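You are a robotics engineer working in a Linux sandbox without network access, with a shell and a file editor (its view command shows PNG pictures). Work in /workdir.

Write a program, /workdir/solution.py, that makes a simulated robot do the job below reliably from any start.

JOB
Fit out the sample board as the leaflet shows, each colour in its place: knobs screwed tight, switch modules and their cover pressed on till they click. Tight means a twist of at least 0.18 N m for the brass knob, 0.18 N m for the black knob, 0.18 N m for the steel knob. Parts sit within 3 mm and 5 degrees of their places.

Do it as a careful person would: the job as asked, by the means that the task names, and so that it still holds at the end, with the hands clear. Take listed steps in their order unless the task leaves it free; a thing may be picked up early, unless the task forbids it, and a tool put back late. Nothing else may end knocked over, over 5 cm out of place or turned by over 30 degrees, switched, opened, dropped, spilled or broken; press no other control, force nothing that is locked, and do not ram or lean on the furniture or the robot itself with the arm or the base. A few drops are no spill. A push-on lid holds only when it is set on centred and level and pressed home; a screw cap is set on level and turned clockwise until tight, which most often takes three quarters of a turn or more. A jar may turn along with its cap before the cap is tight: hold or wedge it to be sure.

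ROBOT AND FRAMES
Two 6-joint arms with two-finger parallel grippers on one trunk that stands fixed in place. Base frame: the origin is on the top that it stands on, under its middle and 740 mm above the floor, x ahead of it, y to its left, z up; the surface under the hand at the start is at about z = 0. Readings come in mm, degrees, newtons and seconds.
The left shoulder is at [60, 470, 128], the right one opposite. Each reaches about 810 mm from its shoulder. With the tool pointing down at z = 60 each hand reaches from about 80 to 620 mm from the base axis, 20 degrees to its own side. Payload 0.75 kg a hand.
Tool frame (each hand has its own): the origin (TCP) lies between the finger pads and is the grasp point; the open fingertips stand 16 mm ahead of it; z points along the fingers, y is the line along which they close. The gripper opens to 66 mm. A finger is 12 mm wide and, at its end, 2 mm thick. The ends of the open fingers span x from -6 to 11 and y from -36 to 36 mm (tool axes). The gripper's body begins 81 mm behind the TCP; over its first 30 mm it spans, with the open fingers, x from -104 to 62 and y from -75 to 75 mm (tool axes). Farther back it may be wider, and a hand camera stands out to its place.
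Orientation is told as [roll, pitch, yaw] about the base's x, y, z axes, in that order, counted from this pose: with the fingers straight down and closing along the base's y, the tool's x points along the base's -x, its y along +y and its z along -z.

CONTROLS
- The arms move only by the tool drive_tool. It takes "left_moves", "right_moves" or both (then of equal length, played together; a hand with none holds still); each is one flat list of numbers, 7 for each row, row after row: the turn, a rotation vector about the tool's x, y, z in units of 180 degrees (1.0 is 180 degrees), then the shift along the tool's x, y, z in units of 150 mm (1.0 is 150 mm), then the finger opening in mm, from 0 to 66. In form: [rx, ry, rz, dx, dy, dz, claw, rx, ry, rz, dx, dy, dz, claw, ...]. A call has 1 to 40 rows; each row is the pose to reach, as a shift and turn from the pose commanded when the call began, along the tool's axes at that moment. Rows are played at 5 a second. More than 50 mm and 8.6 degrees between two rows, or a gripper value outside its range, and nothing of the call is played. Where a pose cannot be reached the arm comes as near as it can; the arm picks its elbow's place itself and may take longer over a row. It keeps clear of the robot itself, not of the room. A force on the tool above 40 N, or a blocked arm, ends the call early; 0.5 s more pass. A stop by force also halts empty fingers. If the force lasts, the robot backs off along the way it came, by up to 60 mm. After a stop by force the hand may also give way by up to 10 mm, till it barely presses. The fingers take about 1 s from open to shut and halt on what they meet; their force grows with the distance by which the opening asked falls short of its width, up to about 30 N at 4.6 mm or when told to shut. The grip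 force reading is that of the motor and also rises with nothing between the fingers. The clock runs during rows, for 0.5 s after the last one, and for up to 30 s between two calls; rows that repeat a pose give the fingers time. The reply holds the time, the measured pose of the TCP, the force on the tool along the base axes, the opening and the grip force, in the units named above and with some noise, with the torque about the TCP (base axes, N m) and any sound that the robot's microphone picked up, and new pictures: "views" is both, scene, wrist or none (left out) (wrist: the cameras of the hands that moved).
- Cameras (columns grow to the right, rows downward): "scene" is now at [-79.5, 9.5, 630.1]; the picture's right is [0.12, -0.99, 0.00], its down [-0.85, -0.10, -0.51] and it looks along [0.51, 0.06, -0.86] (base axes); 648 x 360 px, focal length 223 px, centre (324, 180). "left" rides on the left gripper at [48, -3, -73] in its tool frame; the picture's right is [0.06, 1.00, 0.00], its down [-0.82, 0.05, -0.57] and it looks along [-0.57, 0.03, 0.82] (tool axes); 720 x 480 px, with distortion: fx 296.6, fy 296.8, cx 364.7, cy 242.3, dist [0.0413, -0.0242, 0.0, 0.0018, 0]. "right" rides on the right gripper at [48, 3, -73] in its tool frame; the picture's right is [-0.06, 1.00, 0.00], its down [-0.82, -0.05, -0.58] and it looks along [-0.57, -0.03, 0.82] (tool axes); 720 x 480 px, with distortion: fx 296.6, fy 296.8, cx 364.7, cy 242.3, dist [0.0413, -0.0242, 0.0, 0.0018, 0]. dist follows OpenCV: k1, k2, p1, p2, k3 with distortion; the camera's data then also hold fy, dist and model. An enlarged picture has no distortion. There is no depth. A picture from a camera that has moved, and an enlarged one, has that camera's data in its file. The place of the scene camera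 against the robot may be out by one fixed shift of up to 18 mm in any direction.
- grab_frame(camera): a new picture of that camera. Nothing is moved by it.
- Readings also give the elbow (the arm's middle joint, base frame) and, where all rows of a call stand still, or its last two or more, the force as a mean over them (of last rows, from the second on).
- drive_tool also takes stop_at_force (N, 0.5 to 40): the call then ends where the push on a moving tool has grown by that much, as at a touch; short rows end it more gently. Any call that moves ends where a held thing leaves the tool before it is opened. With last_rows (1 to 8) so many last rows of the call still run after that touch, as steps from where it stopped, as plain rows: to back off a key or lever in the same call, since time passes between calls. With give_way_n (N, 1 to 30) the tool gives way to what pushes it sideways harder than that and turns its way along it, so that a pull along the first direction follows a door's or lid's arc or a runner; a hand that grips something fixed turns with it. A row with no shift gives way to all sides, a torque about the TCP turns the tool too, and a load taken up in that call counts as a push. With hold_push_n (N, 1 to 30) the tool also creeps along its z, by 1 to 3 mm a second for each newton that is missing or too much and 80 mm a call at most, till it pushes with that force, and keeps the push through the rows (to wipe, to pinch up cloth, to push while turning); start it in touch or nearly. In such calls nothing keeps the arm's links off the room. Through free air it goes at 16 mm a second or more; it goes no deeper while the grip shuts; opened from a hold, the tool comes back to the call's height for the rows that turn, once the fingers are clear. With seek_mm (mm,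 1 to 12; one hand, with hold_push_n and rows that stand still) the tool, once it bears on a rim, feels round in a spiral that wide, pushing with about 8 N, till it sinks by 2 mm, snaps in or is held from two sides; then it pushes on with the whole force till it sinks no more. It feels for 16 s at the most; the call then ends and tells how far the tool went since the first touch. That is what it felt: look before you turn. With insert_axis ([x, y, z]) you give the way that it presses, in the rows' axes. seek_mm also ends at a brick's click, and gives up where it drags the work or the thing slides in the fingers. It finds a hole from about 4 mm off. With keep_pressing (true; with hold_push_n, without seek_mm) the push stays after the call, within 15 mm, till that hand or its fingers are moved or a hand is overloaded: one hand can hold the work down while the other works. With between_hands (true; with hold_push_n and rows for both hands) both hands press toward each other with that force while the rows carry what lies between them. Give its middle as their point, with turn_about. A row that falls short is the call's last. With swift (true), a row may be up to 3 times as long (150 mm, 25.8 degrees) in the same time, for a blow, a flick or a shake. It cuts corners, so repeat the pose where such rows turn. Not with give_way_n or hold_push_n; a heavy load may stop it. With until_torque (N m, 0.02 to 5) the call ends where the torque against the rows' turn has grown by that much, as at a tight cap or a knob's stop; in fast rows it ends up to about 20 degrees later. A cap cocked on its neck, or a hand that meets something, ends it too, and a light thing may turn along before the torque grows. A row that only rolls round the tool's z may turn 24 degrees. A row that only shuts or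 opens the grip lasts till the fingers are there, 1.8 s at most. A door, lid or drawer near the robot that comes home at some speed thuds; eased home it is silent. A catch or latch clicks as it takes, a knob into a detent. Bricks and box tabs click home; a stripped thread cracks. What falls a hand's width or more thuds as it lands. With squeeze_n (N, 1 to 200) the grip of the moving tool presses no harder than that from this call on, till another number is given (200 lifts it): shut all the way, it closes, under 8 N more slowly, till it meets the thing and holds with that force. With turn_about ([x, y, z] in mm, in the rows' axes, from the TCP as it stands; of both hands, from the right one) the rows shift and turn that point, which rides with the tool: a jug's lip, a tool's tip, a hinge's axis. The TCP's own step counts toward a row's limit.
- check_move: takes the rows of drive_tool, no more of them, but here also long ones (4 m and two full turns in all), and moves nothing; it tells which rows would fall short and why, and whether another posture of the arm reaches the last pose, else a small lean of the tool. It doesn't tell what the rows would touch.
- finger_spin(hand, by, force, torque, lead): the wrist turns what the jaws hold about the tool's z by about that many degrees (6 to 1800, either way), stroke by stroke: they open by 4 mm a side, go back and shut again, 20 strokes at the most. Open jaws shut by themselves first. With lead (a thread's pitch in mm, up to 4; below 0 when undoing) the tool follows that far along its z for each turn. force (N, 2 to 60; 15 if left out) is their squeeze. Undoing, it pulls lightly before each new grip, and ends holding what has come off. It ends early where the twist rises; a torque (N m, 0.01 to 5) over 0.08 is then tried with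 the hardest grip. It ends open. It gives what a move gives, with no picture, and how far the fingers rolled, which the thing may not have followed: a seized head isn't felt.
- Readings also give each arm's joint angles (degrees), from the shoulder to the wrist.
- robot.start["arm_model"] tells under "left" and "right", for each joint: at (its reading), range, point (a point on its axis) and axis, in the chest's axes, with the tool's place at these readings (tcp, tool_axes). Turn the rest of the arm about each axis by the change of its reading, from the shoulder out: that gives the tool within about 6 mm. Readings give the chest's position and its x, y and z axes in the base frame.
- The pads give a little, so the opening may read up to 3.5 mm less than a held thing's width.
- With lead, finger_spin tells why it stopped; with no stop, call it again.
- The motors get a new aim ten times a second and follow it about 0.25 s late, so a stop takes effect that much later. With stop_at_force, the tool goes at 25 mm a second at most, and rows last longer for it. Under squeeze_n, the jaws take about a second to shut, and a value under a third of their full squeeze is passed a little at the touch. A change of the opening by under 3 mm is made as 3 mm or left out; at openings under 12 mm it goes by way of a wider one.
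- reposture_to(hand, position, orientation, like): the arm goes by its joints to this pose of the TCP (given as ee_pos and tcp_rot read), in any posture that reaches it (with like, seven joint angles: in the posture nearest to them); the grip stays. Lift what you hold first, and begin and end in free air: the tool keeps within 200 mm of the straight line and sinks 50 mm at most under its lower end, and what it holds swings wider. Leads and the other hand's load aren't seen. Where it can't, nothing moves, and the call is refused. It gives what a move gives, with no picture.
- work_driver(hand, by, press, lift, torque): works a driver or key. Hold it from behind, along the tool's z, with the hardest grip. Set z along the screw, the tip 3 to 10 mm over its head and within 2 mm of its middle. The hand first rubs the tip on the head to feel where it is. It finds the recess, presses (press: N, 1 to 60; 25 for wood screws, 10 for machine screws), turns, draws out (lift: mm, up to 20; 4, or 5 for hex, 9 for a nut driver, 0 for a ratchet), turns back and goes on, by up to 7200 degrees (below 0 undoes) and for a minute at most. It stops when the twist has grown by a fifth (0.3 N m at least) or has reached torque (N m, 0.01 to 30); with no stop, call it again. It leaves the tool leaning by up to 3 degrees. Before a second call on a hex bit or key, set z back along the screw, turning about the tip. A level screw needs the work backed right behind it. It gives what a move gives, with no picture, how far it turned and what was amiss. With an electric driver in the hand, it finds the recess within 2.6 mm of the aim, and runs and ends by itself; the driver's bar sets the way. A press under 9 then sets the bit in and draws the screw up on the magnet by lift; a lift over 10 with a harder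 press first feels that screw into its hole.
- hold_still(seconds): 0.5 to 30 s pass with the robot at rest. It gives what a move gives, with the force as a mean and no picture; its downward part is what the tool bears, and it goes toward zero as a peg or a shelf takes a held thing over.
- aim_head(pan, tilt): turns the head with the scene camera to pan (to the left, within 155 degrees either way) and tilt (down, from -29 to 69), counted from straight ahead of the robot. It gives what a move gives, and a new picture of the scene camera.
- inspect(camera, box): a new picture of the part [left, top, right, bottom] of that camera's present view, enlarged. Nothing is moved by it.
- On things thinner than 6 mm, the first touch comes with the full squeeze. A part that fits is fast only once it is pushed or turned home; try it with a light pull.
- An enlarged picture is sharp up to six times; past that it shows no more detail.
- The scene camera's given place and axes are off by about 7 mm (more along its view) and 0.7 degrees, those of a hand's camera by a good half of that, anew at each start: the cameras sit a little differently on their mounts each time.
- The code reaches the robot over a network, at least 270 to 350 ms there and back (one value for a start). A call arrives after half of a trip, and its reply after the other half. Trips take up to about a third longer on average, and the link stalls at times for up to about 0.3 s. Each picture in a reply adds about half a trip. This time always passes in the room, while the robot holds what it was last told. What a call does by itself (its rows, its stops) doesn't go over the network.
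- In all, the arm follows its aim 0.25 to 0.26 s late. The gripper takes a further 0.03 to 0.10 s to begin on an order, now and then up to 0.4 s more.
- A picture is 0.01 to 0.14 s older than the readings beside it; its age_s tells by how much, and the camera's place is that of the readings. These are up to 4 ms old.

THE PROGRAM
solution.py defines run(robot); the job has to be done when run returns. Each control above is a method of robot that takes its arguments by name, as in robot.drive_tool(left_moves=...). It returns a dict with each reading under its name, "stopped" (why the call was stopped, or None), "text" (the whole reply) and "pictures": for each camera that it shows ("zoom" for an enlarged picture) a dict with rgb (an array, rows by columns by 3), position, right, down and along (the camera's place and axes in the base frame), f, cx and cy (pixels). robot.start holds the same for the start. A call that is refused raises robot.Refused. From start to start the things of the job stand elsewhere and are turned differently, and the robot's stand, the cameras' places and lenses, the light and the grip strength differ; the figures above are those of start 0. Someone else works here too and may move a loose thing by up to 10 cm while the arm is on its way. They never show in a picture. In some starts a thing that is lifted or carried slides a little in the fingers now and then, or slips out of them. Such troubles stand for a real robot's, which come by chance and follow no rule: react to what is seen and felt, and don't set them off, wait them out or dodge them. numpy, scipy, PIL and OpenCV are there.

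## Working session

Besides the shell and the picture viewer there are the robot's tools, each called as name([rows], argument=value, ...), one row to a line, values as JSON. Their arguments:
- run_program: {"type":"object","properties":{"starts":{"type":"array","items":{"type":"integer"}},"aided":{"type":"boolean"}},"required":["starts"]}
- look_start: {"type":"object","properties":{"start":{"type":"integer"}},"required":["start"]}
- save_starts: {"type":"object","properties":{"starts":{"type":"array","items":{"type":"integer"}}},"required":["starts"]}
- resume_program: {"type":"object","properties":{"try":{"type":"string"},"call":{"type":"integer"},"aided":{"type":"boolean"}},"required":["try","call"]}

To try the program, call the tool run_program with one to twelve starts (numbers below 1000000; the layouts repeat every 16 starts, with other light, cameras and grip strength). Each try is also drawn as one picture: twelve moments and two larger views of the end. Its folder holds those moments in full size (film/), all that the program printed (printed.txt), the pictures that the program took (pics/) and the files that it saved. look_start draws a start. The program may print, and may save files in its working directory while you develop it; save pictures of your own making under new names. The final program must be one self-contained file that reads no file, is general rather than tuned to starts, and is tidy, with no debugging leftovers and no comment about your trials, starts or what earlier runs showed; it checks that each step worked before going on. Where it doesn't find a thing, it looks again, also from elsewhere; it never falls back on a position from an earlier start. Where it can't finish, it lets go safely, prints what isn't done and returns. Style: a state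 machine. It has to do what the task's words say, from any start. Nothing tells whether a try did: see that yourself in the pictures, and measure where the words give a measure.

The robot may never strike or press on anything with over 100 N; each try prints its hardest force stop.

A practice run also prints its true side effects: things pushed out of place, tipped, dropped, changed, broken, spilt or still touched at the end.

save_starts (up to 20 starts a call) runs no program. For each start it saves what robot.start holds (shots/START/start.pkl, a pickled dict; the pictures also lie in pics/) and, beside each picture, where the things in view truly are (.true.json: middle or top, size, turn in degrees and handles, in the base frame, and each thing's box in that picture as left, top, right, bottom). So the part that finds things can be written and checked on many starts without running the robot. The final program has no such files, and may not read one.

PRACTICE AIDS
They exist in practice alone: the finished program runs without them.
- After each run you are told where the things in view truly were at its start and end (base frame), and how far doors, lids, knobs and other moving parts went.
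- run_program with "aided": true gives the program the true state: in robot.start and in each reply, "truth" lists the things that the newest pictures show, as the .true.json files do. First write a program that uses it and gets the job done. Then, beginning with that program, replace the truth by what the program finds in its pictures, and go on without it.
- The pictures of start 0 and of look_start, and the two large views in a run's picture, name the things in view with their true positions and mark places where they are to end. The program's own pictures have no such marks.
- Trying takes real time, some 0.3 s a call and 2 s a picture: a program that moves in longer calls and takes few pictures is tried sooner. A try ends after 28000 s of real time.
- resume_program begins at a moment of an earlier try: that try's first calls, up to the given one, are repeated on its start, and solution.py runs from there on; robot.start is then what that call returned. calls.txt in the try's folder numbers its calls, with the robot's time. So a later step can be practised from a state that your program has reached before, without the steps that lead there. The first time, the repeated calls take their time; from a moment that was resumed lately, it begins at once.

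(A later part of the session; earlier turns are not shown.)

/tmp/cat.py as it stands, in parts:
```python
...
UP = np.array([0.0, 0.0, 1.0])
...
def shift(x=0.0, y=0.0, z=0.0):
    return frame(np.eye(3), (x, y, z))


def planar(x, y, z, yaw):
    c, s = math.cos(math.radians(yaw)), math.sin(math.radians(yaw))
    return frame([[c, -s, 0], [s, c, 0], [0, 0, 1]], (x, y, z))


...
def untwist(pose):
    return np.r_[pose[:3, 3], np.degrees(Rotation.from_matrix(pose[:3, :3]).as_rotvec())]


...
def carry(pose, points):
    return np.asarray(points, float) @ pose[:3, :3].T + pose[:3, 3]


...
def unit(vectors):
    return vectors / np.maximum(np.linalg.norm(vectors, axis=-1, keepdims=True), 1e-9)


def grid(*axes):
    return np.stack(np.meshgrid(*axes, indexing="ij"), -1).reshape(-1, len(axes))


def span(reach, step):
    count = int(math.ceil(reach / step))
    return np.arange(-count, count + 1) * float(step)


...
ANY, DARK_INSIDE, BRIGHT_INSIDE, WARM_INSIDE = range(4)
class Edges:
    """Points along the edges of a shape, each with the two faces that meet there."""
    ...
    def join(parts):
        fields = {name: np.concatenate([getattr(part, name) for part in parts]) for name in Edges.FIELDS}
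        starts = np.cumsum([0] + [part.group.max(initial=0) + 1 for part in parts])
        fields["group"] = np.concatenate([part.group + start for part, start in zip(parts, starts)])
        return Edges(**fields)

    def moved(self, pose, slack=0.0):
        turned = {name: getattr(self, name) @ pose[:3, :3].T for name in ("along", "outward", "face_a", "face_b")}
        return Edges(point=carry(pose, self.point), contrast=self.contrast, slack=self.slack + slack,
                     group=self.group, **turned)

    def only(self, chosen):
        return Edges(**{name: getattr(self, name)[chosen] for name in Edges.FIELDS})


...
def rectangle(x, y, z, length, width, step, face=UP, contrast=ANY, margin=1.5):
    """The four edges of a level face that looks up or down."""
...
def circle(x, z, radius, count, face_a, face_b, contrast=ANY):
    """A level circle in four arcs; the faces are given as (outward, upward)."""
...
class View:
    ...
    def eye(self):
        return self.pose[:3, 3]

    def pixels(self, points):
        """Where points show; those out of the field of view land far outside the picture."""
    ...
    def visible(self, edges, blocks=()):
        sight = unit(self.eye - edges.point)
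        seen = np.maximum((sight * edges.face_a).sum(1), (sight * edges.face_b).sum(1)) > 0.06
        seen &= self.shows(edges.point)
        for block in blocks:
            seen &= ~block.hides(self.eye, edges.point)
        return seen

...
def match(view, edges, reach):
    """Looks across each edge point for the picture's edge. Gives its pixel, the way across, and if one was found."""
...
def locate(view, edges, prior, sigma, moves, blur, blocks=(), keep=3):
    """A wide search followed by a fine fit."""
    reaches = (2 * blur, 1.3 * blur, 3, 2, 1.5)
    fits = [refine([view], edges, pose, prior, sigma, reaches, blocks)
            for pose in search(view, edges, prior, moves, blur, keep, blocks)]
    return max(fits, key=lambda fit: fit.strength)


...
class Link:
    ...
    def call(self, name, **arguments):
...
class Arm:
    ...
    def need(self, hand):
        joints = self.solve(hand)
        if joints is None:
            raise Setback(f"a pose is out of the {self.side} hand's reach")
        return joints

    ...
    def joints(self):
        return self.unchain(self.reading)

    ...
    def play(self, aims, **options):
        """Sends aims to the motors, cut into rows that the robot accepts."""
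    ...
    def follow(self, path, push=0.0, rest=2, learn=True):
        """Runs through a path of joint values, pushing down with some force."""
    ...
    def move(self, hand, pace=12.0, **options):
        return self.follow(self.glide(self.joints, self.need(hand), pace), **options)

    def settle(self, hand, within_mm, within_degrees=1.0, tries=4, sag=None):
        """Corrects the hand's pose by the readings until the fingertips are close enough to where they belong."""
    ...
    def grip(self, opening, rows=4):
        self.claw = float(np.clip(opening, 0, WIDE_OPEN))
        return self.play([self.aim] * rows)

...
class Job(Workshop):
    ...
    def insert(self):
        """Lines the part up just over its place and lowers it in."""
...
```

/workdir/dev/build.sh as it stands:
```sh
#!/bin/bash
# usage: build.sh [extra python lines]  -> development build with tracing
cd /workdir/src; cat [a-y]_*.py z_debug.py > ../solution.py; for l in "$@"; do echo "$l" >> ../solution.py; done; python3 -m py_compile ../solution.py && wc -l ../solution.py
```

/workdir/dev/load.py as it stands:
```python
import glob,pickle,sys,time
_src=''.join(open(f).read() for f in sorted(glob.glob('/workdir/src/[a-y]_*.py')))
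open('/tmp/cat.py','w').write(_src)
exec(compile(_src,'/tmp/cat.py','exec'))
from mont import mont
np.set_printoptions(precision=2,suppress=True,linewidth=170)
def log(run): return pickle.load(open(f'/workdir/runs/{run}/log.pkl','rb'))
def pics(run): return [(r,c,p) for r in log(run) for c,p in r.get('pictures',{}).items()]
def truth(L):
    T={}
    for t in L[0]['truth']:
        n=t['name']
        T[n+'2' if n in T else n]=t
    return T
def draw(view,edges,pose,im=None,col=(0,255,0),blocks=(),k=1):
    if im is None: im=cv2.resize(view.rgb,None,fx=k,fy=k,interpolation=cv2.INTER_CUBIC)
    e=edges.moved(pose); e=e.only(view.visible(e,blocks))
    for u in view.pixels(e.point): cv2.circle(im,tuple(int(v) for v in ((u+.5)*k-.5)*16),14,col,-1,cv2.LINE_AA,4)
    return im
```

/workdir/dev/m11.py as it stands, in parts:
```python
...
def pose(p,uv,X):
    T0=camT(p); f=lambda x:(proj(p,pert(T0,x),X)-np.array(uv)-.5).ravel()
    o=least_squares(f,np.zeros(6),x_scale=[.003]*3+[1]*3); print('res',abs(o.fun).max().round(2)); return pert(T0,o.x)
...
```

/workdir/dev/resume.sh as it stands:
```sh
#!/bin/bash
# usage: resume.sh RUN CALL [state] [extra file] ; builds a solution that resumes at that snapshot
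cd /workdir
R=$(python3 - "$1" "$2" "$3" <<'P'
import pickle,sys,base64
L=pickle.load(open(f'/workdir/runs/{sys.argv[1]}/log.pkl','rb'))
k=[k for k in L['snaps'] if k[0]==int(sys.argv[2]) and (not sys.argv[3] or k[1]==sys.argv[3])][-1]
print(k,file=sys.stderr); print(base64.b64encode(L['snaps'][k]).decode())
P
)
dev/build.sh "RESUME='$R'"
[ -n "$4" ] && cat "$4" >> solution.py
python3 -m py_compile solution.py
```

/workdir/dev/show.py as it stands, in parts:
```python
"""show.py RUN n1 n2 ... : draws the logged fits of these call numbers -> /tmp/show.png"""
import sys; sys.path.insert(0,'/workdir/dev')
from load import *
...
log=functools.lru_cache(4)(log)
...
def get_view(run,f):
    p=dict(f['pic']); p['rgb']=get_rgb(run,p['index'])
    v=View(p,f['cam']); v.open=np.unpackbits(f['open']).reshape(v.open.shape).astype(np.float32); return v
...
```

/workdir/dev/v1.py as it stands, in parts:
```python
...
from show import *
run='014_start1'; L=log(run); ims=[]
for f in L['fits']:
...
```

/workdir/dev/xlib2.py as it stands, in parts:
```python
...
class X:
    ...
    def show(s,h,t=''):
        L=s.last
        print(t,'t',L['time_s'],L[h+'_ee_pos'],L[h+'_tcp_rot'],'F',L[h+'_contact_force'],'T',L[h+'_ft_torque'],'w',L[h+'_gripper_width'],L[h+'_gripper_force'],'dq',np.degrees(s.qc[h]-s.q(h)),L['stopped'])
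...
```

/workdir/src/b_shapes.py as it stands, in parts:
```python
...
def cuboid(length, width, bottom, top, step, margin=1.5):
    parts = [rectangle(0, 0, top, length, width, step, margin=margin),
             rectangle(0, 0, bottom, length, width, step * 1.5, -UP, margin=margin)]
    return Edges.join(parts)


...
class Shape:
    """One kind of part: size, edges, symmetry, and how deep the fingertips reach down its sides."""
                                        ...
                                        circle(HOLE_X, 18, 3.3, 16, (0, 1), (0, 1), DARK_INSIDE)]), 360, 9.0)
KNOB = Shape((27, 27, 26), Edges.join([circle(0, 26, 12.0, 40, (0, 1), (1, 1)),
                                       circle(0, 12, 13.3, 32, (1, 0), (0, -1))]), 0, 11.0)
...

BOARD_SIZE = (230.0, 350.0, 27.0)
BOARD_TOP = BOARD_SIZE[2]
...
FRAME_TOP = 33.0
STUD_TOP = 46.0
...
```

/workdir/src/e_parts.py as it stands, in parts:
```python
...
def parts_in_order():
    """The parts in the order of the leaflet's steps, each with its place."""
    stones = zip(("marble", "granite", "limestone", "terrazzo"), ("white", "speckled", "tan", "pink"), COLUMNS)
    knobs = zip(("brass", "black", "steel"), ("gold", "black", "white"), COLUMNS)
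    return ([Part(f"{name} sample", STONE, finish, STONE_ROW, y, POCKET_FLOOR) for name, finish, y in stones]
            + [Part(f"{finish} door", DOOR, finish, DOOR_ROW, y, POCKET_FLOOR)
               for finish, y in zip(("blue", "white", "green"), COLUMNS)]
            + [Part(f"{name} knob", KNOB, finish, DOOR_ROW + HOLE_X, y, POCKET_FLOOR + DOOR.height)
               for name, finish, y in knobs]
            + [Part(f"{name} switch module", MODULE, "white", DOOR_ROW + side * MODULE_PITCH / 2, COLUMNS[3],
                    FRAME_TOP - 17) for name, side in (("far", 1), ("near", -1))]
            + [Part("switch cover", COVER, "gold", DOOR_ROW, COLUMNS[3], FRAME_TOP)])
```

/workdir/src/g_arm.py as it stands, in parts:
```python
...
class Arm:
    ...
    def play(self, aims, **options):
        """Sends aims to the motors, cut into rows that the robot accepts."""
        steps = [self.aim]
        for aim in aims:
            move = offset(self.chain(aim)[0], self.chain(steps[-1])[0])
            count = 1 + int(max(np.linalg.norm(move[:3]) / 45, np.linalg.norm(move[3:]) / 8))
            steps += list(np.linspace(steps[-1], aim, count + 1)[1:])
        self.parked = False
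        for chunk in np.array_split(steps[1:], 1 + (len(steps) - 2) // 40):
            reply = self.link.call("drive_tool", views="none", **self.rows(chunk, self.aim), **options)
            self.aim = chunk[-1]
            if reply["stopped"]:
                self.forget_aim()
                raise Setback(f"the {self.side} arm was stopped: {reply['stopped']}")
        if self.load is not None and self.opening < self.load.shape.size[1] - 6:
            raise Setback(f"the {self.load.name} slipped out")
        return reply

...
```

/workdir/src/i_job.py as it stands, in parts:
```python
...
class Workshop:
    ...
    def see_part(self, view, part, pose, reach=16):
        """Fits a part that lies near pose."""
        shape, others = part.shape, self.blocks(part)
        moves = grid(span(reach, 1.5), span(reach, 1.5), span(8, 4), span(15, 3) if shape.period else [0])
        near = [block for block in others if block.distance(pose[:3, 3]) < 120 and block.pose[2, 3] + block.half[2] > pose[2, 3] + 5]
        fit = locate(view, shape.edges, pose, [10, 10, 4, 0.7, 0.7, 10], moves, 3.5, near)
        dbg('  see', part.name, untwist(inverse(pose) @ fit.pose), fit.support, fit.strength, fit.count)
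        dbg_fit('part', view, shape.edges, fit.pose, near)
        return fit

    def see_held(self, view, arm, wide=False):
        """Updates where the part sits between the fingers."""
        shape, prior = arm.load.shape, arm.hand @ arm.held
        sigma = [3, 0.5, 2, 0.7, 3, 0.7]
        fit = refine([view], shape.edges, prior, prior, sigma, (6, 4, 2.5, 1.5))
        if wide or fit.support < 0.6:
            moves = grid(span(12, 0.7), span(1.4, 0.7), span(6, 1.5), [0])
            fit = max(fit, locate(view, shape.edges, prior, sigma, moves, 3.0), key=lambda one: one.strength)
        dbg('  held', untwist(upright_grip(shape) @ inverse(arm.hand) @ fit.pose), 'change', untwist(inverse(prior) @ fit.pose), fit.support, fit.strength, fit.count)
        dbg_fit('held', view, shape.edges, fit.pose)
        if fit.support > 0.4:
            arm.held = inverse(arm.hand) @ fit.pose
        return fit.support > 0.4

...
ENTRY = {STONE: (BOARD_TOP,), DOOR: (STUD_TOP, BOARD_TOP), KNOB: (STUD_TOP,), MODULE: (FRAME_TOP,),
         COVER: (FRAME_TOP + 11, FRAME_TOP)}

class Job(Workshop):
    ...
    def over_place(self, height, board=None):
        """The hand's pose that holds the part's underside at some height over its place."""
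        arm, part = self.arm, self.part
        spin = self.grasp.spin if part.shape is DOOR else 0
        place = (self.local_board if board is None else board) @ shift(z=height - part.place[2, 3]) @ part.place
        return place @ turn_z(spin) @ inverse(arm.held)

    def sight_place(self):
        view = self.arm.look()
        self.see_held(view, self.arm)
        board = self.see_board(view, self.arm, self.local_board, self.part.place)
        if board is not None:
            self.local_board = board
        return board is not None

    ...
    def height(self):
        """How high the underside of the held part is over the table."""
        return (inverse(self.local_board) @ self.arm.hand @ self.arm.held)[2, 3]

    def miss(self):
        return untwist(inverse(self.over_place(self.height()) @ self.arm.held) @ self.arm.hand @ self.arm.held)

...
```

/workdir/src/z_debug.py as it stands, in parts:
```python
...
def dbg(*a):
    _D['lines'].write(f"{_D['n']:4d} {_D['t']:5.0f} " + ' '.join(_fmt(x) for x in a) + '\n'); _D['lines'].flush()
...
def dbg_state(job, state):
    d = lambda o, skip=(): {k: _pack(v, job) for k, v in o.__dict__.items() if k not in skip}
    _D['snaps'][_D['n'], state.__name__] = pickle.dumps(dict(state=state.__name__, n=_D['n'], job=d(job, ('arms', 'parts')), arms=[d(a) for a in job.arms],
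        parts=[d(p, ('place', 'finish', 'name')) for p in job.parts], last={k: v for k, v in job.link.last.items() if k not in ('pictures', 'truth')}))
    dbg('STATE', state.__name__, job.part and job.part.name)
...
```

View /tmp/show.png

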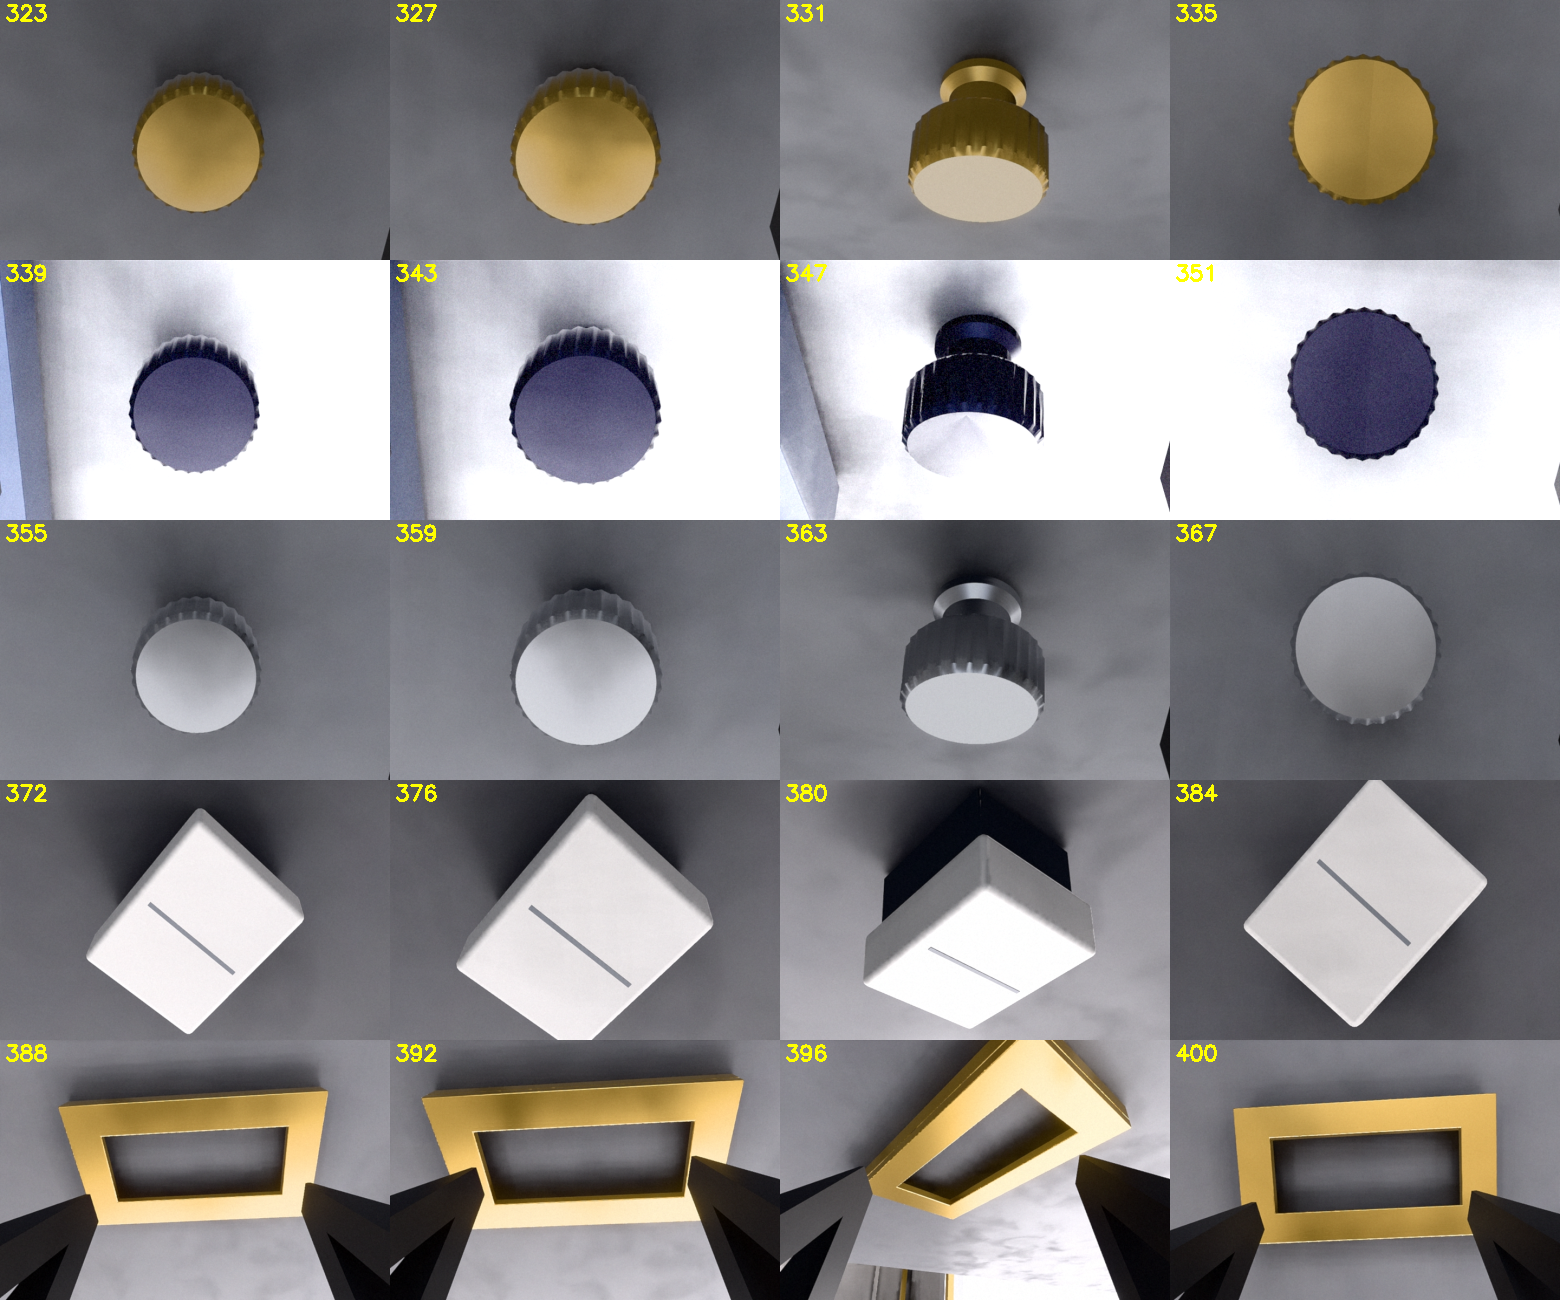

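```bash
cd /workdir; cat > dev/v2.py <<'E'
import sys; sys.path.insert(0,'/workdir/dev')
from show import *
run='014_start1'; L=log(run); ims=[]
top=circle(0,26,12.0,80,(0,1),(1,1))
for f in L['fits']:
    if f['tag']=='zoom' and 'knob' in f['part']:
        v=get_view(run,f); v.smooth=cv2.GaussianBlur(v.smooth,(0,0),1.2)
        best=None
        for r in (12,12.5):
            e=circle(0,26,r,80,(0,1),(1,1),BRIGHT_INSIDE if 'black' not in f['part'] else ANY)
            ft=locate(v,e,f['pose'],[10,10,10,.1,.1,.1],grid(span(8,.4),span(8,.4),span(2,2),[0]),3.5)
            d=np.linalg.norm(carry(ft.pose,[0,0,26])-v.eye); ray=unit(carry(ft.pose,[0,0,26])-v.eye); d0=(26-v.eye[2])/ray[2]
            print(f['n'],f['part'],r,ft.pose[:3,3],round(ft.support,2),'r=',round(r*d0/d,2))
        P=planar(*(v.eye+ray*d0)[:2],0,0)
        if f['n'] in (327,331,347,363,359,343):
            im=v.rgb.copy()
            if 'black' in f['part']: im=(np.clip(im/255.*2,0,1)**.7*255).astype(np.uint8)
            for z,r,c in ((26,12.35,(255,0,0)),(24.5,13.3,(0,255,0)),(12,13.3,(0,255,255)),(0,8.5,(255,0,255))):
                for u in v.pixels(carry(P,circle(0,z,r,48,(0,1),(0,1)).point)): cv2.circle(im,tuple(int(x) for x in u*16),20,c,-1,cv2.LINE_AA,4)
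            ims.append(im[40:470,150:570])
cv2.imwrite('/tmp/show.png',np.vstack([np.hstack(ims[i:i+3]) for i in range(0,len(ims),3)])[...,::-1])
E
python3 dev/v2.py
```

```text
323 brass knob 12 [571.76 411.32   5.91] 0.94 r= 12.58
323 brass knob 12.5 [573.74 411.43   0.84] 0.94 r= 12.58
327 brass knob 12 [571.47 411.2    4.82] 0.91 r= 12.57
327 brass knob 12.5 [573.5  411.27   0.6 ] 0.91 r= 12.57
331 brass knob 12 [568.89 411.93   3.86] 1.0 r= 12.76
331 brass knob 12.5 [573.22 411.98   1.31] 1.0 r= 12.76
335 brass knob 12 [573.53 412.     5.91] 1.0 r= 12.63
335 brass knob 12.5 [573.52 411.57   1.2 ] 1.0 r= 12.63
339 black knob 12 [418.17 241.64   6.02] 0.75 r= 12.6
339 black knob 12.5 [420.27 241.6    0.96] 0.75 r= 12.59
343 black knob 12 [418.17 241.83   4.82] 0.86 r= 12.58
343 black knob 12.5 [420.23 241.82   0.66] 0.86 r= 12.58
347 black knob 12 [415.7  241.79   3.49] 0.98 r= 12.68
347 black knob 12.5 [419.94 241.84   0.91] 0.99 r= 12.68
351 black knob 12 [420.53 242.65   8.84] 0.44 r= 12.97
351 black knob 12.5 [420.5  242.03   4.25] 0.48 r= 12.97
355 steel knob 12 [172.61 293.9    7.03] 1.0 r= 12.69
355 steel knob 12.5 [174.72 293.91   1.95] 1.0 r= 12.69
359 steel knob 12 [172.55 293.83   6.07] 1.0 r= 12.74
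359 steel knob 12.5 [174.68 293.86   1.96] 1.0 r= 12.74
363 steel knob 12 [169.58 293.72   4.5 ] 1.0 r= 12.87
363 steel knob 12.5 [173.73 293.79   1.91] 1.0 r= 12.87
367 steel knob 12 [175.88 293.5    5.93] 0.88 r= 12.63
367 steel knob 12.5 [175.33 293.54   1.26] 0.88 r= 12.63
```

View /tmp/show.png

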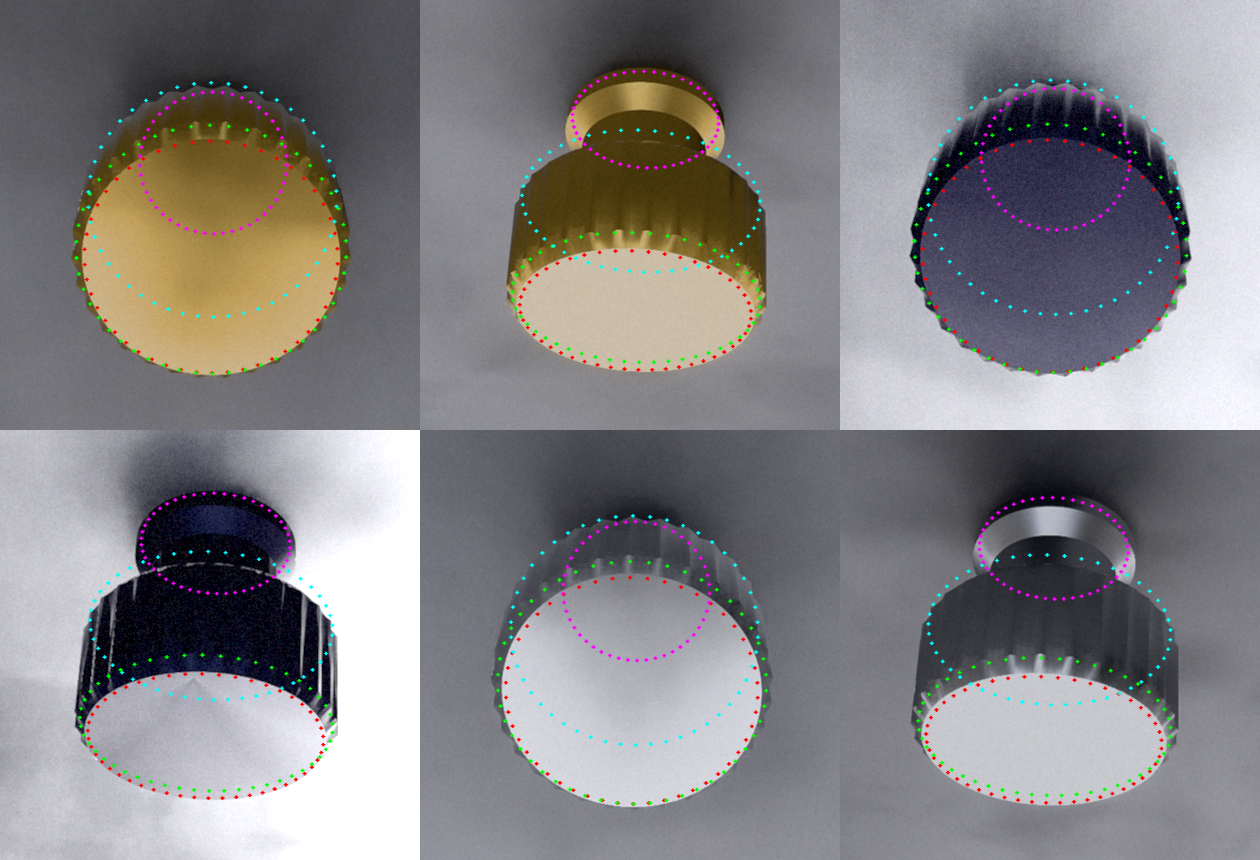

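```bash
cd /workdir; cat > dev/v3.py <<'E'
import sys; sys.path.insert(0,'/workdir/dev')
from show import *
run='014_start1'; L=log(run); ims=[]
def dots(im,v,P,e,c):
    for u in v.pixels(carry(P,e.point)): cv2.circle(im,tuple(int(x) for x in u*16),16,c,-1,cv2.LINE_AA,4)
for f in L['fits']:
    if f['tag']=='zoom' and 'knob' not in f['part']:
        v=get_view(run,f); v.smooth=cv2.GaussianBlur(v.smooth,(0,0),1.0)
        if 'module' in f['part']:
            e=rectangle(0,0,26.6,35.3,27.3,1,margin=2.5); more=[(rectangle(0,0,17,36,28,2),(0,255,0)),(rectangle(0,0,0,30,24,2),(255,0,255)),(rectangle(0,0,27,1,20,2,margin=0),(0,0,255))]
        else:
            e=Edges.join([rectangle(0,0,10,102,54,3),rectangle(0,0,10,76,29.5,3)]); more=[(rectangle(0,0,0,102,54,4),(0,255,0)),(rectangle(0,0,7,76,29.5,4),(0,255,255))]
        ft=locate(v,e,f['pose'],[10,10,.3,.1,.1,10],grid(span(8,.5),span(8,.5),[0],span(6,1)),3.5)
        print(f['n'],f['part'],untwist(ft.pose),round(ft.support,2))
        if 'cover' in f['part']:
            pl=e.moved(ft.pose); seen=v.visible(pl); at,ac,found,b=match(v,pl.only(seen),4); at0=v.pixels(pl.only(seen).point); sc=np.abs(((v.pixels(pl.only(seen).point+pl.only(seen).outward)-at0)*ac).sum(1))
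            d=((at-at0)*ac).sum(1)/sc; print('    ',[round(float(np.median(d[(pl.only(seen).group==g)&found])),2) for g in range(8)])
        if f['n'] in (372,380,384,392):
            im=v.rgb.copy()
            if 'module' in f['part']: im=((im/255.)**.55*255).astype(np.uint8)
            dots(im,v,ft.pose,e,(255,0,0))
            for m,c in more: dots(im,v,ft.pose,m,c)
            ims.append(im)
cv2.imwrite('/tmp/show.png',np.vstack([np.hstack(ims[i:i+2]) for i in range(0,len(ims),2)])[...,::-1])
E
python3 dev/v3.py 2>&1 | grep -v -i warn
```

```text
372 far switch module [ 321.09 -238.69    1.2    -0.06   -0.02  124.09] 1.0
376 far switch module [ 321.66 -239.09    0.22    0.03   -0.04  124.18] 0.75
380 far switch module [ 321.55 -239.23   -0.68    0.11   -0.01  124.04] 0.88
384 far switch module [ 322.03 -239.33    1.94    0.04   -0.02  124.16] 0.72
388 switch cover [ 259.32 -353.18   -0.04    0.03   -0.04   78.28] 0.87
     [0.06, -0.1, 0.02, -0.05, -0.35, -0.77, 0.01, 0.11]
392 switch cover [ 259.27 -353.09   -0.2     0.01   -0.02   78.25] 0.84
     [0.01, -0.04, 0.0, -0.06, -0.11, -0.71, 0.04, 0.12]
396 switch cover [ 259.25 -352.98   -0.61    0.12   -0.02   78.3 ] 0.87
     [0.01, -0.28, -0.04, -0.11, -0.63, -1.36, 0.07, 0.13]
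400 switch cover [ 259.88 -353.04   -0.22    0.03   -0.03   78.29] 0.81
     [0.0, -0.09, 0.01, 0.1, -0.38, -0.69, 0.09, 0.02]
```

View /tmp/show.png

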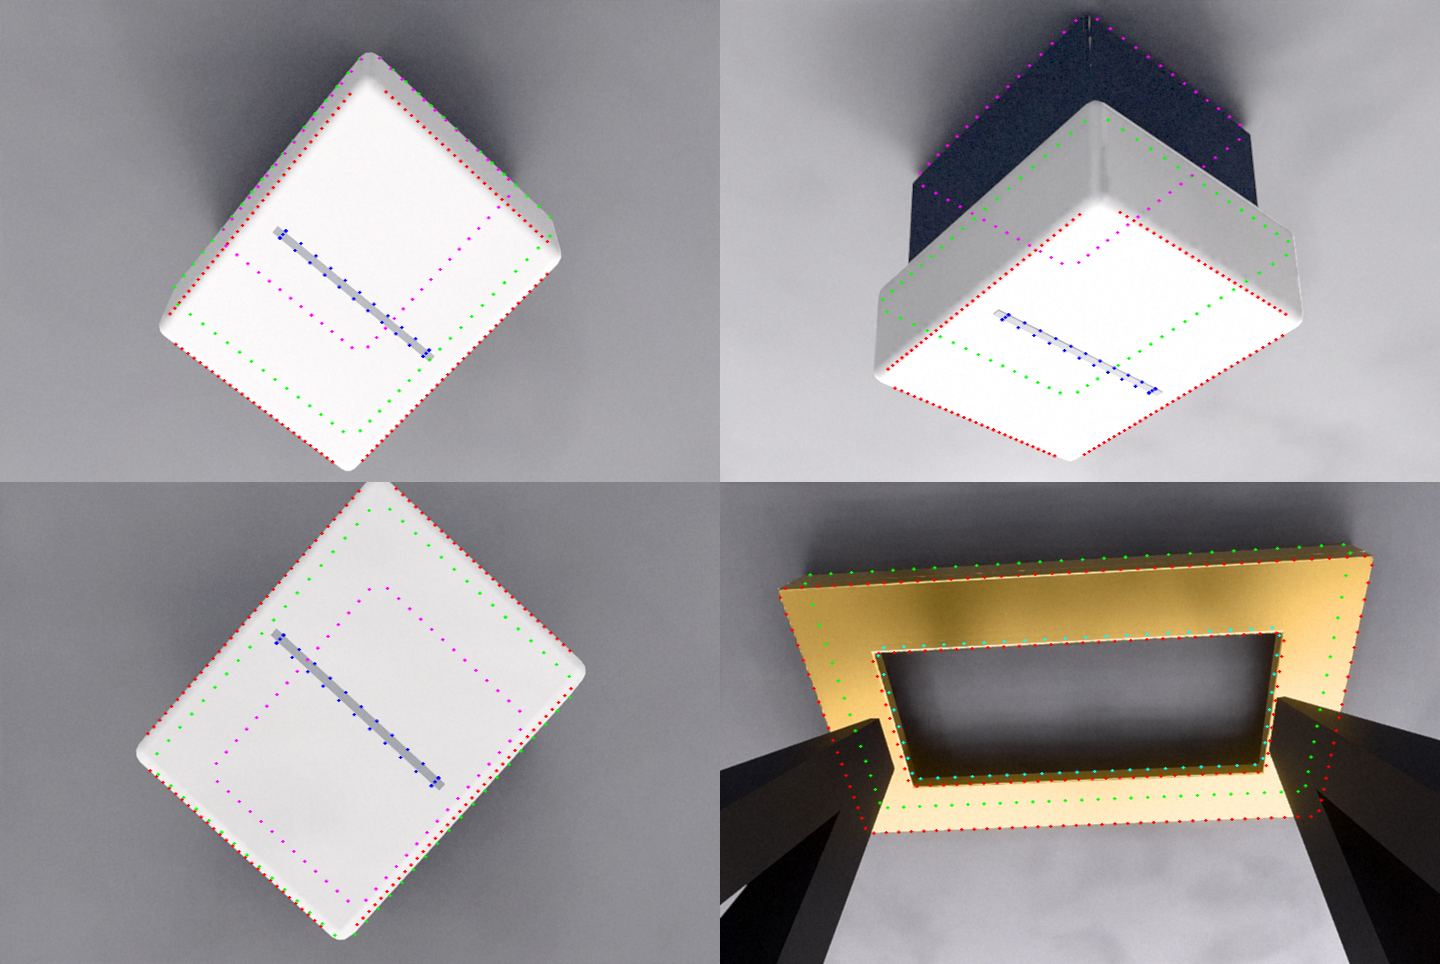

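```bash
cd /workdir; python3 - <<'E'
s=open('src/b_shapes.py').read()
a=s.index("KNOB = Shape("); b=s.index("BOARD_SIZE =")
s=s[:a]+'''KNOB = Shape((27, 27, 26), Edges.join([circle(0, 26, 12.55, 48, (0, 1), (1, 1)),
                                       circle(0, 14, 13.2, 32, (1, 0), (0, -1)).moved(shift(), 0.2)]), 0, 12.0)
MODULE = Shape((36, 28, 27), Edges.join([rectangle(0, 0, 26.7, 35.5, 27.5, 1.8, margin=2.0),
                                         rectangle(0, 0, 15.3, 35.7, 27.7, 2.5, -UP, margin=2.0)]), 180, 10.0)
COVER = Shape((102, 54, 10), Edges.join([cuboid(102, 54, 0, 10, 3.5), rectangle(0, 0, 10, 75, 29.6, 3.5)]), 180, 7.0)

'''+s[b:]
open('src/b_shapes.py','w').write(s)
s=open('src/e_parts.py').read()
s=s.replace("FRAME_TOP - 17","FRAME_TOP - 15").replace("COLUMNS[3], FRAME_TOP)])","COLUMNS[3], BOARD_TOP)])")
open('src/e_parts.py','w').write(s)
s=open('src/i_job.py').read()
s=s.replace("""        sigma = [3, 0.5, 2, 0.7, 3, 0.7]
""","""        sigma = [3, 0.5, 1.5, 0.3, 0.7, 0.7] if shape is KNOB else [3, 0.5, 2, 0.7, 3, 0.7]
""")
s=s.replace("[10, 10, 4, 0.7, 0.7, 10], moves","[10, 10, 1.5, 0.4, 0.4, 10], moves").replace("span(reach, 1.5), span(8, 4), span(15, 3)","span(reach, 1.5), [0], span(15, 3)")
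s=s.replace("COVER: (FRAME_TOP + 11, FRAME_TOP)","COVER: (FRAME_TOP + 5, FRAME_TOP)")
open('src/i_job.py','w').write(s)
E
cat > dev/x1.py <<'E'
def tru(job, name):
    r = job.link.call('grab_frame', camera=job.arm.side)
    for t in r.get('truth', []):
        if name in t['name']: dbg('      truth', {k: v for k, v in t.items() if k in ('middle', 'turn', 'turn_deg', 'turned', 'size') or 'turn' in k})
def EXPERIMENT(job):
    state = job.choose
    while state != job.insert:
        dbg_state(job, state); state = state()
    dbg_state(job, state)
    arm = job.arm
    rd = lambda: (job.height(), job.miss()[[0, 1, 3, 4]], arm.link.last[arm.side + '_contact_force'], arm.link.last[arm.side + '_ft_torque'], 'j6', arm.joints[5], arm.aim[5] - arm.joints[5], arm.opening)
    arm.move(job.over_place(STUD_TOP + 5), 6); job.sight_place()
    arm.settle(job.over_place(STUD_TOP + 2.5), 0.45, 0.6, 6, sag=1.2)
    dbg_state(job, job.seat)
    for h in (45, 43, 41):
        arm.move(job.over_place(h), 2.0, learn=False)
        dbg('down', h, *rd())
    tru(job, 'brass')
    arm.follow([arm.need(job.over_place(job.height()))] * 3, push=4.0)
    dbg('push', *rd())
    tru(job, 'brass')
    dbg_state(job, job.seat)
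    e6 = np.eye(6)[5]
    for stroke in range(9):
        while arm.aim[5] < 140:
            arm.play([arm.aim + e6 * min(60, 150 - arm.aim[5])] * 1)
            dbg('turn', *rd())
            if abs(arm.link.last[arm.side + '_ft_torque'][2]) > 0.55: break
        tru(job, 'brass')
        if abs(arm.link.last[arm.side + '_ft_torque'][2]) > 0.55: break
        load, arm.load = arm.load, None
        arm.grip(38); arm.play([arm.aim - 300 * e6] * 2); arm.grip(0, 5); arm.load = load
        dbg('regrip', *rd())
E
dev/resume.sh 012_start1 318 choose dev/x1.py
```

```text
1689 ../solution.py(318, 'choose')
```

resume_program(try="012_start1", call=318, aided=true)

```text
start 1: the program ran to its end; ended at 645 s after 39 calls; force stops 0; side effects: none; picture: runs/015_start1/film.png
truly, at the start (base frame, mm): marble sample middle [397.0, -199.0, 10.0], turned -50.0 degrees; granite sample middle [148.0, -32.0, 10.0], turned 162.0 degrees; limestone sample middle [209.0, -205.0, 10.0], turned -153.0 degrees; terrazzo sample middle [425.0, -354.0, 10.0], turned -59.0 degrees; blue door sample middle [345.0, 407.0, 9.0], turned 38.0 degrees; white door sample middle [103.0, 68.0, 9.0], turned 3.0 degrees; green door sample middle [307.0, 291.0, 9.0], turned -109.0 degrees; brass knob middle [562.0, 418.0, 13.0], turned -32.0 degrees; black knob middle [412.0, 247.0, 13.0], turned 76.0 degrees; steel knob middle [166.0, 295.0, 13.0], turned -97.0 degrees; switch module middle [473.0, -219.0, 14.0], turned 143.0 degrees; switch module middle [321.0, -235.0, 14.0], turned -145.0 degrees; switch cover middle [261.0, -350.0, 5.0], turned 169.0 degrees; sample board middle [360.0, 35.0, 23.0], turned -90.0 degrees; leaflet middle [604.0, 56.0, 133.0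], turned -92.0 degrees
truly, at the end (base frame, mm): marble sample middle [294.0, 160.0, 31.0], turned -90.0 degrees; granite sample middle [294.0, 75.0, 31.0], turned -180.0 degrees; limestone sample middle [294.0, -10.0, 31.0], turned 180.0 degrees; terrazzo sample middle [294.0, -95.0, 31.0], turned -90.0 degrees; blue door sample middle [400.0, 160.0, 30.0], turned -90.0 degrees; white door sample middle [400.0, 75.0, 30.0], turned -90.0 degrees; green door sample middle [400.0, -10.0, 30.0], turned -90.0 degrees; brass knob middle [380.0, 160.0, 56.0], turned 132.0 degrees; black knob middle [412.0, 247.0, 13.0], turned 76.0 degrees; steel knob middle [166.0, 295.0, 13.0], turned -97.0 degrees; switch module middle [473.0, -219.0, 14.0], turned 143.0 degrees; switch module middle [321.0, -235.0, 14.0], turned -145.0 degrees; switch cover middle [261.0, -350.0, 5.0], turned 169.0 degrees; sample board middle [360.0, 35.0, 23.0], turned -90.0 degrees; leaflet middle [604.0, 56.0, 133.0], turned -92.0 degrees
 nothing moved

The above exception was the direct cause of the following exception:

Traceback (most recent call last):
  File "solution.py", line 1685, in run
    try: globals().get('EXPERIMENT', Job.run)(job)
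         ~~~~~~~~~~~~~~~~~~~~~~~~~~~~~~~~~~~~^^^^^
  File "solution.py", line 1721, in EXPERIMENT
    arm.grip(38); arm.play([arm.aim - 300 * e6] * 2); arm.grip(0, 5); arm.load = load
                  ~~~~~~~~^^^^^^^^^^^^^^^^^^^^^^^^^^
  File "solution.py", line 947, in play
    reply = self.link.call("drive_tool", views="none", **self.rows(chunk, self.aim), **options)
  File "solution.py", line 1639, in _logged
    try: r = _call(self, name, **k)
             ~~~~~^^^^^^^^^^^^^^^^^
  File "solution.py", line 793, in call
    raise Setback(f"{name} was refused: {refusal}") from refusal
<run_path>.Setback: drive_tool was refused: row 1 steps farther than a row can; nothing moved
```

```bash
cd /workdir; grep -v -e travel -e STATE runs/015_start1/trace.txt | head -42 | cut -c1-230
```

```text
 320   582 CHOOSE brass knob left 0.00 0 (0 0) 43.00 False
 323   588   see brass knob [0.15 -0.07 0.81 0.01 0.10 -0.03] 1.00 0.90 59
 324   590    settle 0 [0.44 -1.17 0.63 -0.02 -0.32 0.03] [0.13 0.18 -0.21 -0.02 0.34 0.17]
 325   592    settle 1 [0.33 -1.05 0.02 -0.04 0.18 0.05] [0.08 -0.24 0.43 0.06 -0.37 0.12]
 326   594    settle 0 [1.51 -0.84 3.28 -0.04 -0.22 -0.03] [0.07 0.08 0.52 0.01 -0.38 0.03]
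 327   596    settle 1 [-1.40 0.05 -1.88 0.03 0.09 0.05] [0.02 0.08 -0.53 -0.03 0.36 0.08]
 328   597    settle 2 [-1.22 0.29 -2.03 0.13 0.39 -0.05] [0.02 -0.21 -0.03 -0.09 -0.17 -0.00]
 329   599    settle 3 [-0.38 0.74 -0.63 -0.06 0.29 -0.03] [-0.11 -0.17 0.19 0.09 -0.29 -0.17]
 330   601   grip 25.50 28.30
 333   605   held [0.16 0.04 -0.01 -0.03 -0.13 -0.00] change [0.65 0.04 0.20 -0.03 -0.05 -0.00] 0.95 0.69 39
 336   612   held [-0.16 0.08 0.35 -0.03 -0.17 -0.00] change [-0.32 0.03 0.36 -0.00 -0.04 -0.00] 0.93 0.57 37
 336   612   board ([0.47 0.28 0.36 -0.16 -0.17 -0.03] 0.92 261 [0.08 0.11 0.17 0.12 0.13 0.05])
 339   616   held [0.21 0.10 0.04 -0.01 -0.46 0.00] change [0.37 0.03 -0.31 0.01 -0.30 0.00] 0.82 0.50 33
 339   616   board ([-0.06 0.03 0.04 -0.04 -0.21 -0.14] 0.91 231 [0.07 0.10 0.14 0.10 0.12 0.06])
 339   616    settle 0 [-0.46 0.33 2.59 0.37 -0.15 0.17] [0.19 0.17 0.25 -0.39 -0.57 0.50]
 340   618    settle 1 [-1.39 0.74 -1.31 0.07 -0.06 0.16] [0.10 0.18 -0.56 -0.10 0.38 0.30]
 341   620    settle 2 [-0.32 0.59 0.86 0.17 0.04 0.17] [0.02 0.07 0.06 -0.11 -0.28 0.23]
 342   621    settle 3 [-0.79 0.82 -1.28 0.17 0.23 0.07] [-0.02 -0.09 -0.13 0.04 -0.08 0.03]
 343   623    settle 4 [-0.38 -0.57 -0.15 -0.01 0.12 -0.22] [0.04 -0.09 0.12 0.09 -0.11 -0.21]
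 344   625    settle 5 [0.08 0.41 0.64 -0.31 -0.18 0.18] [-0.09 0.33 -0.40 0.10 0.42 0.05]
 345   627 down 45 44.54 [0.28 0.13 -0.04 0.13] [-1.7, 1.4, -1.3] [0.02, -0.01, 0.01] j6 -46.13 -0.14 25.50
 346   628 down 43 43.67 [0.46 -0.16 0.08 -0.06] [-0.9, 1.5, 4.7] [0.04, 0.16, 0.05] j6 -45.93 0.58 25.50
 347   630 down 41 43.67 [0.46 -0.15 0.10 -0.07] [-2.1, 1.5, 7.8] [0.06, 0.2, 0.03] j6 -45.55 0.19 25.50
 348   630       truth {'size': [27.0, 27.0, 26.0]}
 349   632 push 43.67 [0.45 -0.26 0.08 -0.06] [0.1, -0.8, -0.1] [-0.01, -0.01, -0.05] j6 -45.94 -0.30 25.50
 350   632       truth {'size': [27.0, 27.0, 26.0]}
 351   635 turn 43.56 [0.24 -0.50 -0.58 0.12] [0.6, -2.4, -1.1] [0.19, -0.02, 0.08] j6 13.46 0.29 25.50
 352   638 turn 43.53 [-0.07 -0.45 -1.17 0.34] [0.9, -3.0, -1.8] [0.11, -0.02, 0.04] j6 73.26 0.50 25.50
 353   640 turn 42.94 [-0.31 -0.29 -1.66 0.34] [0.1, -1.9, 3.2] [0.27, 0.15, 0.05] j6 133.18 0.58 25.50
 354   642 turn 42.95 [-0.29 -0.27 1.41 -0.31] [1.0, -3.3, 0.0] [0.16, 0.08, 0.07] j6 149.41 0.59 25.50
 355   642       truth {'size': [27.0, 27.0, 26.0]}
 356   644    >> REFUSED drive_tool was refused: row 1 steps farther than a row can; nothing moved
 356   644 Traceback (most recent call last):
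  File "solution.py", line 791, in call
    reply = getattr(self.robot, name)(**arguments)
           ~~~~~~~~~~~~^^
Refused: row 1 steps farther than a row can; nothing moved
```

```bash
cd /workdir; python3 - <<'E'
import pickle
L=pickle.load(open('runs/015_start1/log.pkl','rb'))
for c in L['calls']:
    if c['n'] in (348,355): print([t for t in c['truth'] if 'brass' in t['name']])
s=open('src/g_arm.py').read()
s=s.replace("""            count = 1 + int(max(np.linalg.norm(move[:3]) / 45, np.linalg.norm(move[3:]) / 8))
""","""            change = np.abs(aim - steps[-1])
            turn = max(np.linalg.norm(move[3:]), change[5]) / 8 if change[:5].any() else change[5] / 20
            count = 1 + int(max(np.linalg.norm(move[:3]) / 45, turn))
""")
open('src/g_arm.py','w').write(s)
E
sed -i "s/{k: v for k, v in t.items() if k in .*})/{k: v for k, v in t.items() if k not in ('name', 'size', 'box')})/" dev/x1.py; dev/resume.sh 012_start1 318 choose dev/x1.py
```

```text
[{'name': 'brass knob', 'centre': [380.0, 160.0, 57.0], 'size': [27.0, 27.0, 26.0], 'yaw': -33.0, 'tilt': 0, 'foot_top_z': [44.0, 69.0]}]
[{'name': 'brass knob', 'centre': [380.0, 160.0, 56.0], 'size': [27.0, 27.0, 26.0], 'yaw': 132.0, 'tilt': 0, 'foot_top_z': [43.0, 69.0]}]
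1691 ../solution.py(318, 'choose')
```

resume_program(try="012_start1", call=318, aided=true)

```text
start 1: the program ran to its end; ended at 753 s after 96 calls; force stops 0; side effects: finish gold knob is still touched; picture: runs/016_start1/film.png
truly, at the start (base frame, mm): marble sample middle [397.0, -199.0, 10.0], turned -50.0 degrees; granite sample middle [148.0, -32.0, 10.0], turned 162.0 degrees; limestone sample middle [209.0, -205.0, 10.0], turned -153.0 degrees; terrazzo sample middle [425.0, -354.0, 10.0], turned -59.0 degrees; blue door sample middle [345.0, 407.0, 9.0], turned 38.0 degrees; white door sample middle [103.0, 68.0, 9.0], turned 3.0 degrees; green door sample middle [307.0, 291.0, 9.0], turned -109.0 degrees; brass knob middle [562.0, 418.0, 13.0], turned -32.0 degrees; black knob middle [412.0, 247.0, 13.0], turned 76.0 degrees; steel knob middle [166.0, 295.0, 13.0], turned -97.0 degrees; switch module middle [473.0, -219.0, 14.0], turned 143.0 degrees; switch module middle [321.0, -235.0, 14.0], turned -145.0 degrees; switch cover middle [261.0, -350.0, 5.0], turned 169.0 degrees; sample board middle [360.0, 35.0, 23.0], turned -90.0 degrees; leaflet middle [604.0, 56.0, 133.0], turned -92.0 degrees
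truly, at the end (base frame, mm): marble sample middle [281.0, 162.0, 31.0], turned -87.0 degrees; granite sample middle [285.0, 77.0, 31.0], turned -177.0 degrees; limestone sample middle [288.0, -8.0, 31.0], turned -177.0 degrees; terrazzo sample middle [292.0, -93.0, 31.0], turned -88.0 degrees; blue door sample middle [387.0, 167.0, 30.0], turned -87.0 degrees; white door sample middle [391.0, 82.0, 30.0], turned -87.0 degrees; green door sample middle [394.0, -3.0, 30.0], turned -87.0 degrees; brass knob middle [367.0, 166.0, 52.0], turned -47.0 degrees; black knob middle [412.0, 247.0, 13.0], turned 76.0 degrees; steel knob middle [166.0, 295.0, 13.0], turned -97.0 degrees; switch module middle [473.0, -219.0, 14.0], turned 143.0 degrees; switch module middle [321.0, -235.0, 14.0], turned -145.0 degrees; switch cover middle [261.0, -350.0, 5.0], turned 169.0 degrees; sample board middle [352.0, 40.0, 23.0], turned -87.0 degrees; leaflet middle [604.0, 56.0, 133.0], turned -92.0 degrees
Traceback (most recent call last):
  File "solution.py", line 1687, in run
    try: globals().get('EXPERIMENT', Job.run)(job)
         ~~~~~~~~~~~~~~~~~~~~~~~~~~~~~~~~~~~~^^^^^
  File "solution.py", line 1717, in EXPERIMENT
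    arm.play([arm.aim + e6 * min(60, 150 - arm.aim[5])] * 1)
    ~~~~~~~~^^^^^^^^^^^^^^^^^^^^^^^^^^^^^^^^^^^^^^^^^^^^^^^^
  File "solution.py", line 953, in play
    raise Setback(f"the {self.side} arm was stopped: {reply['stopped']}")
<run_path>.Setback: the left arm was stopped: stopped in row 4 (left hand): the held thing left the tool; the commanded pose is now the measured one
```

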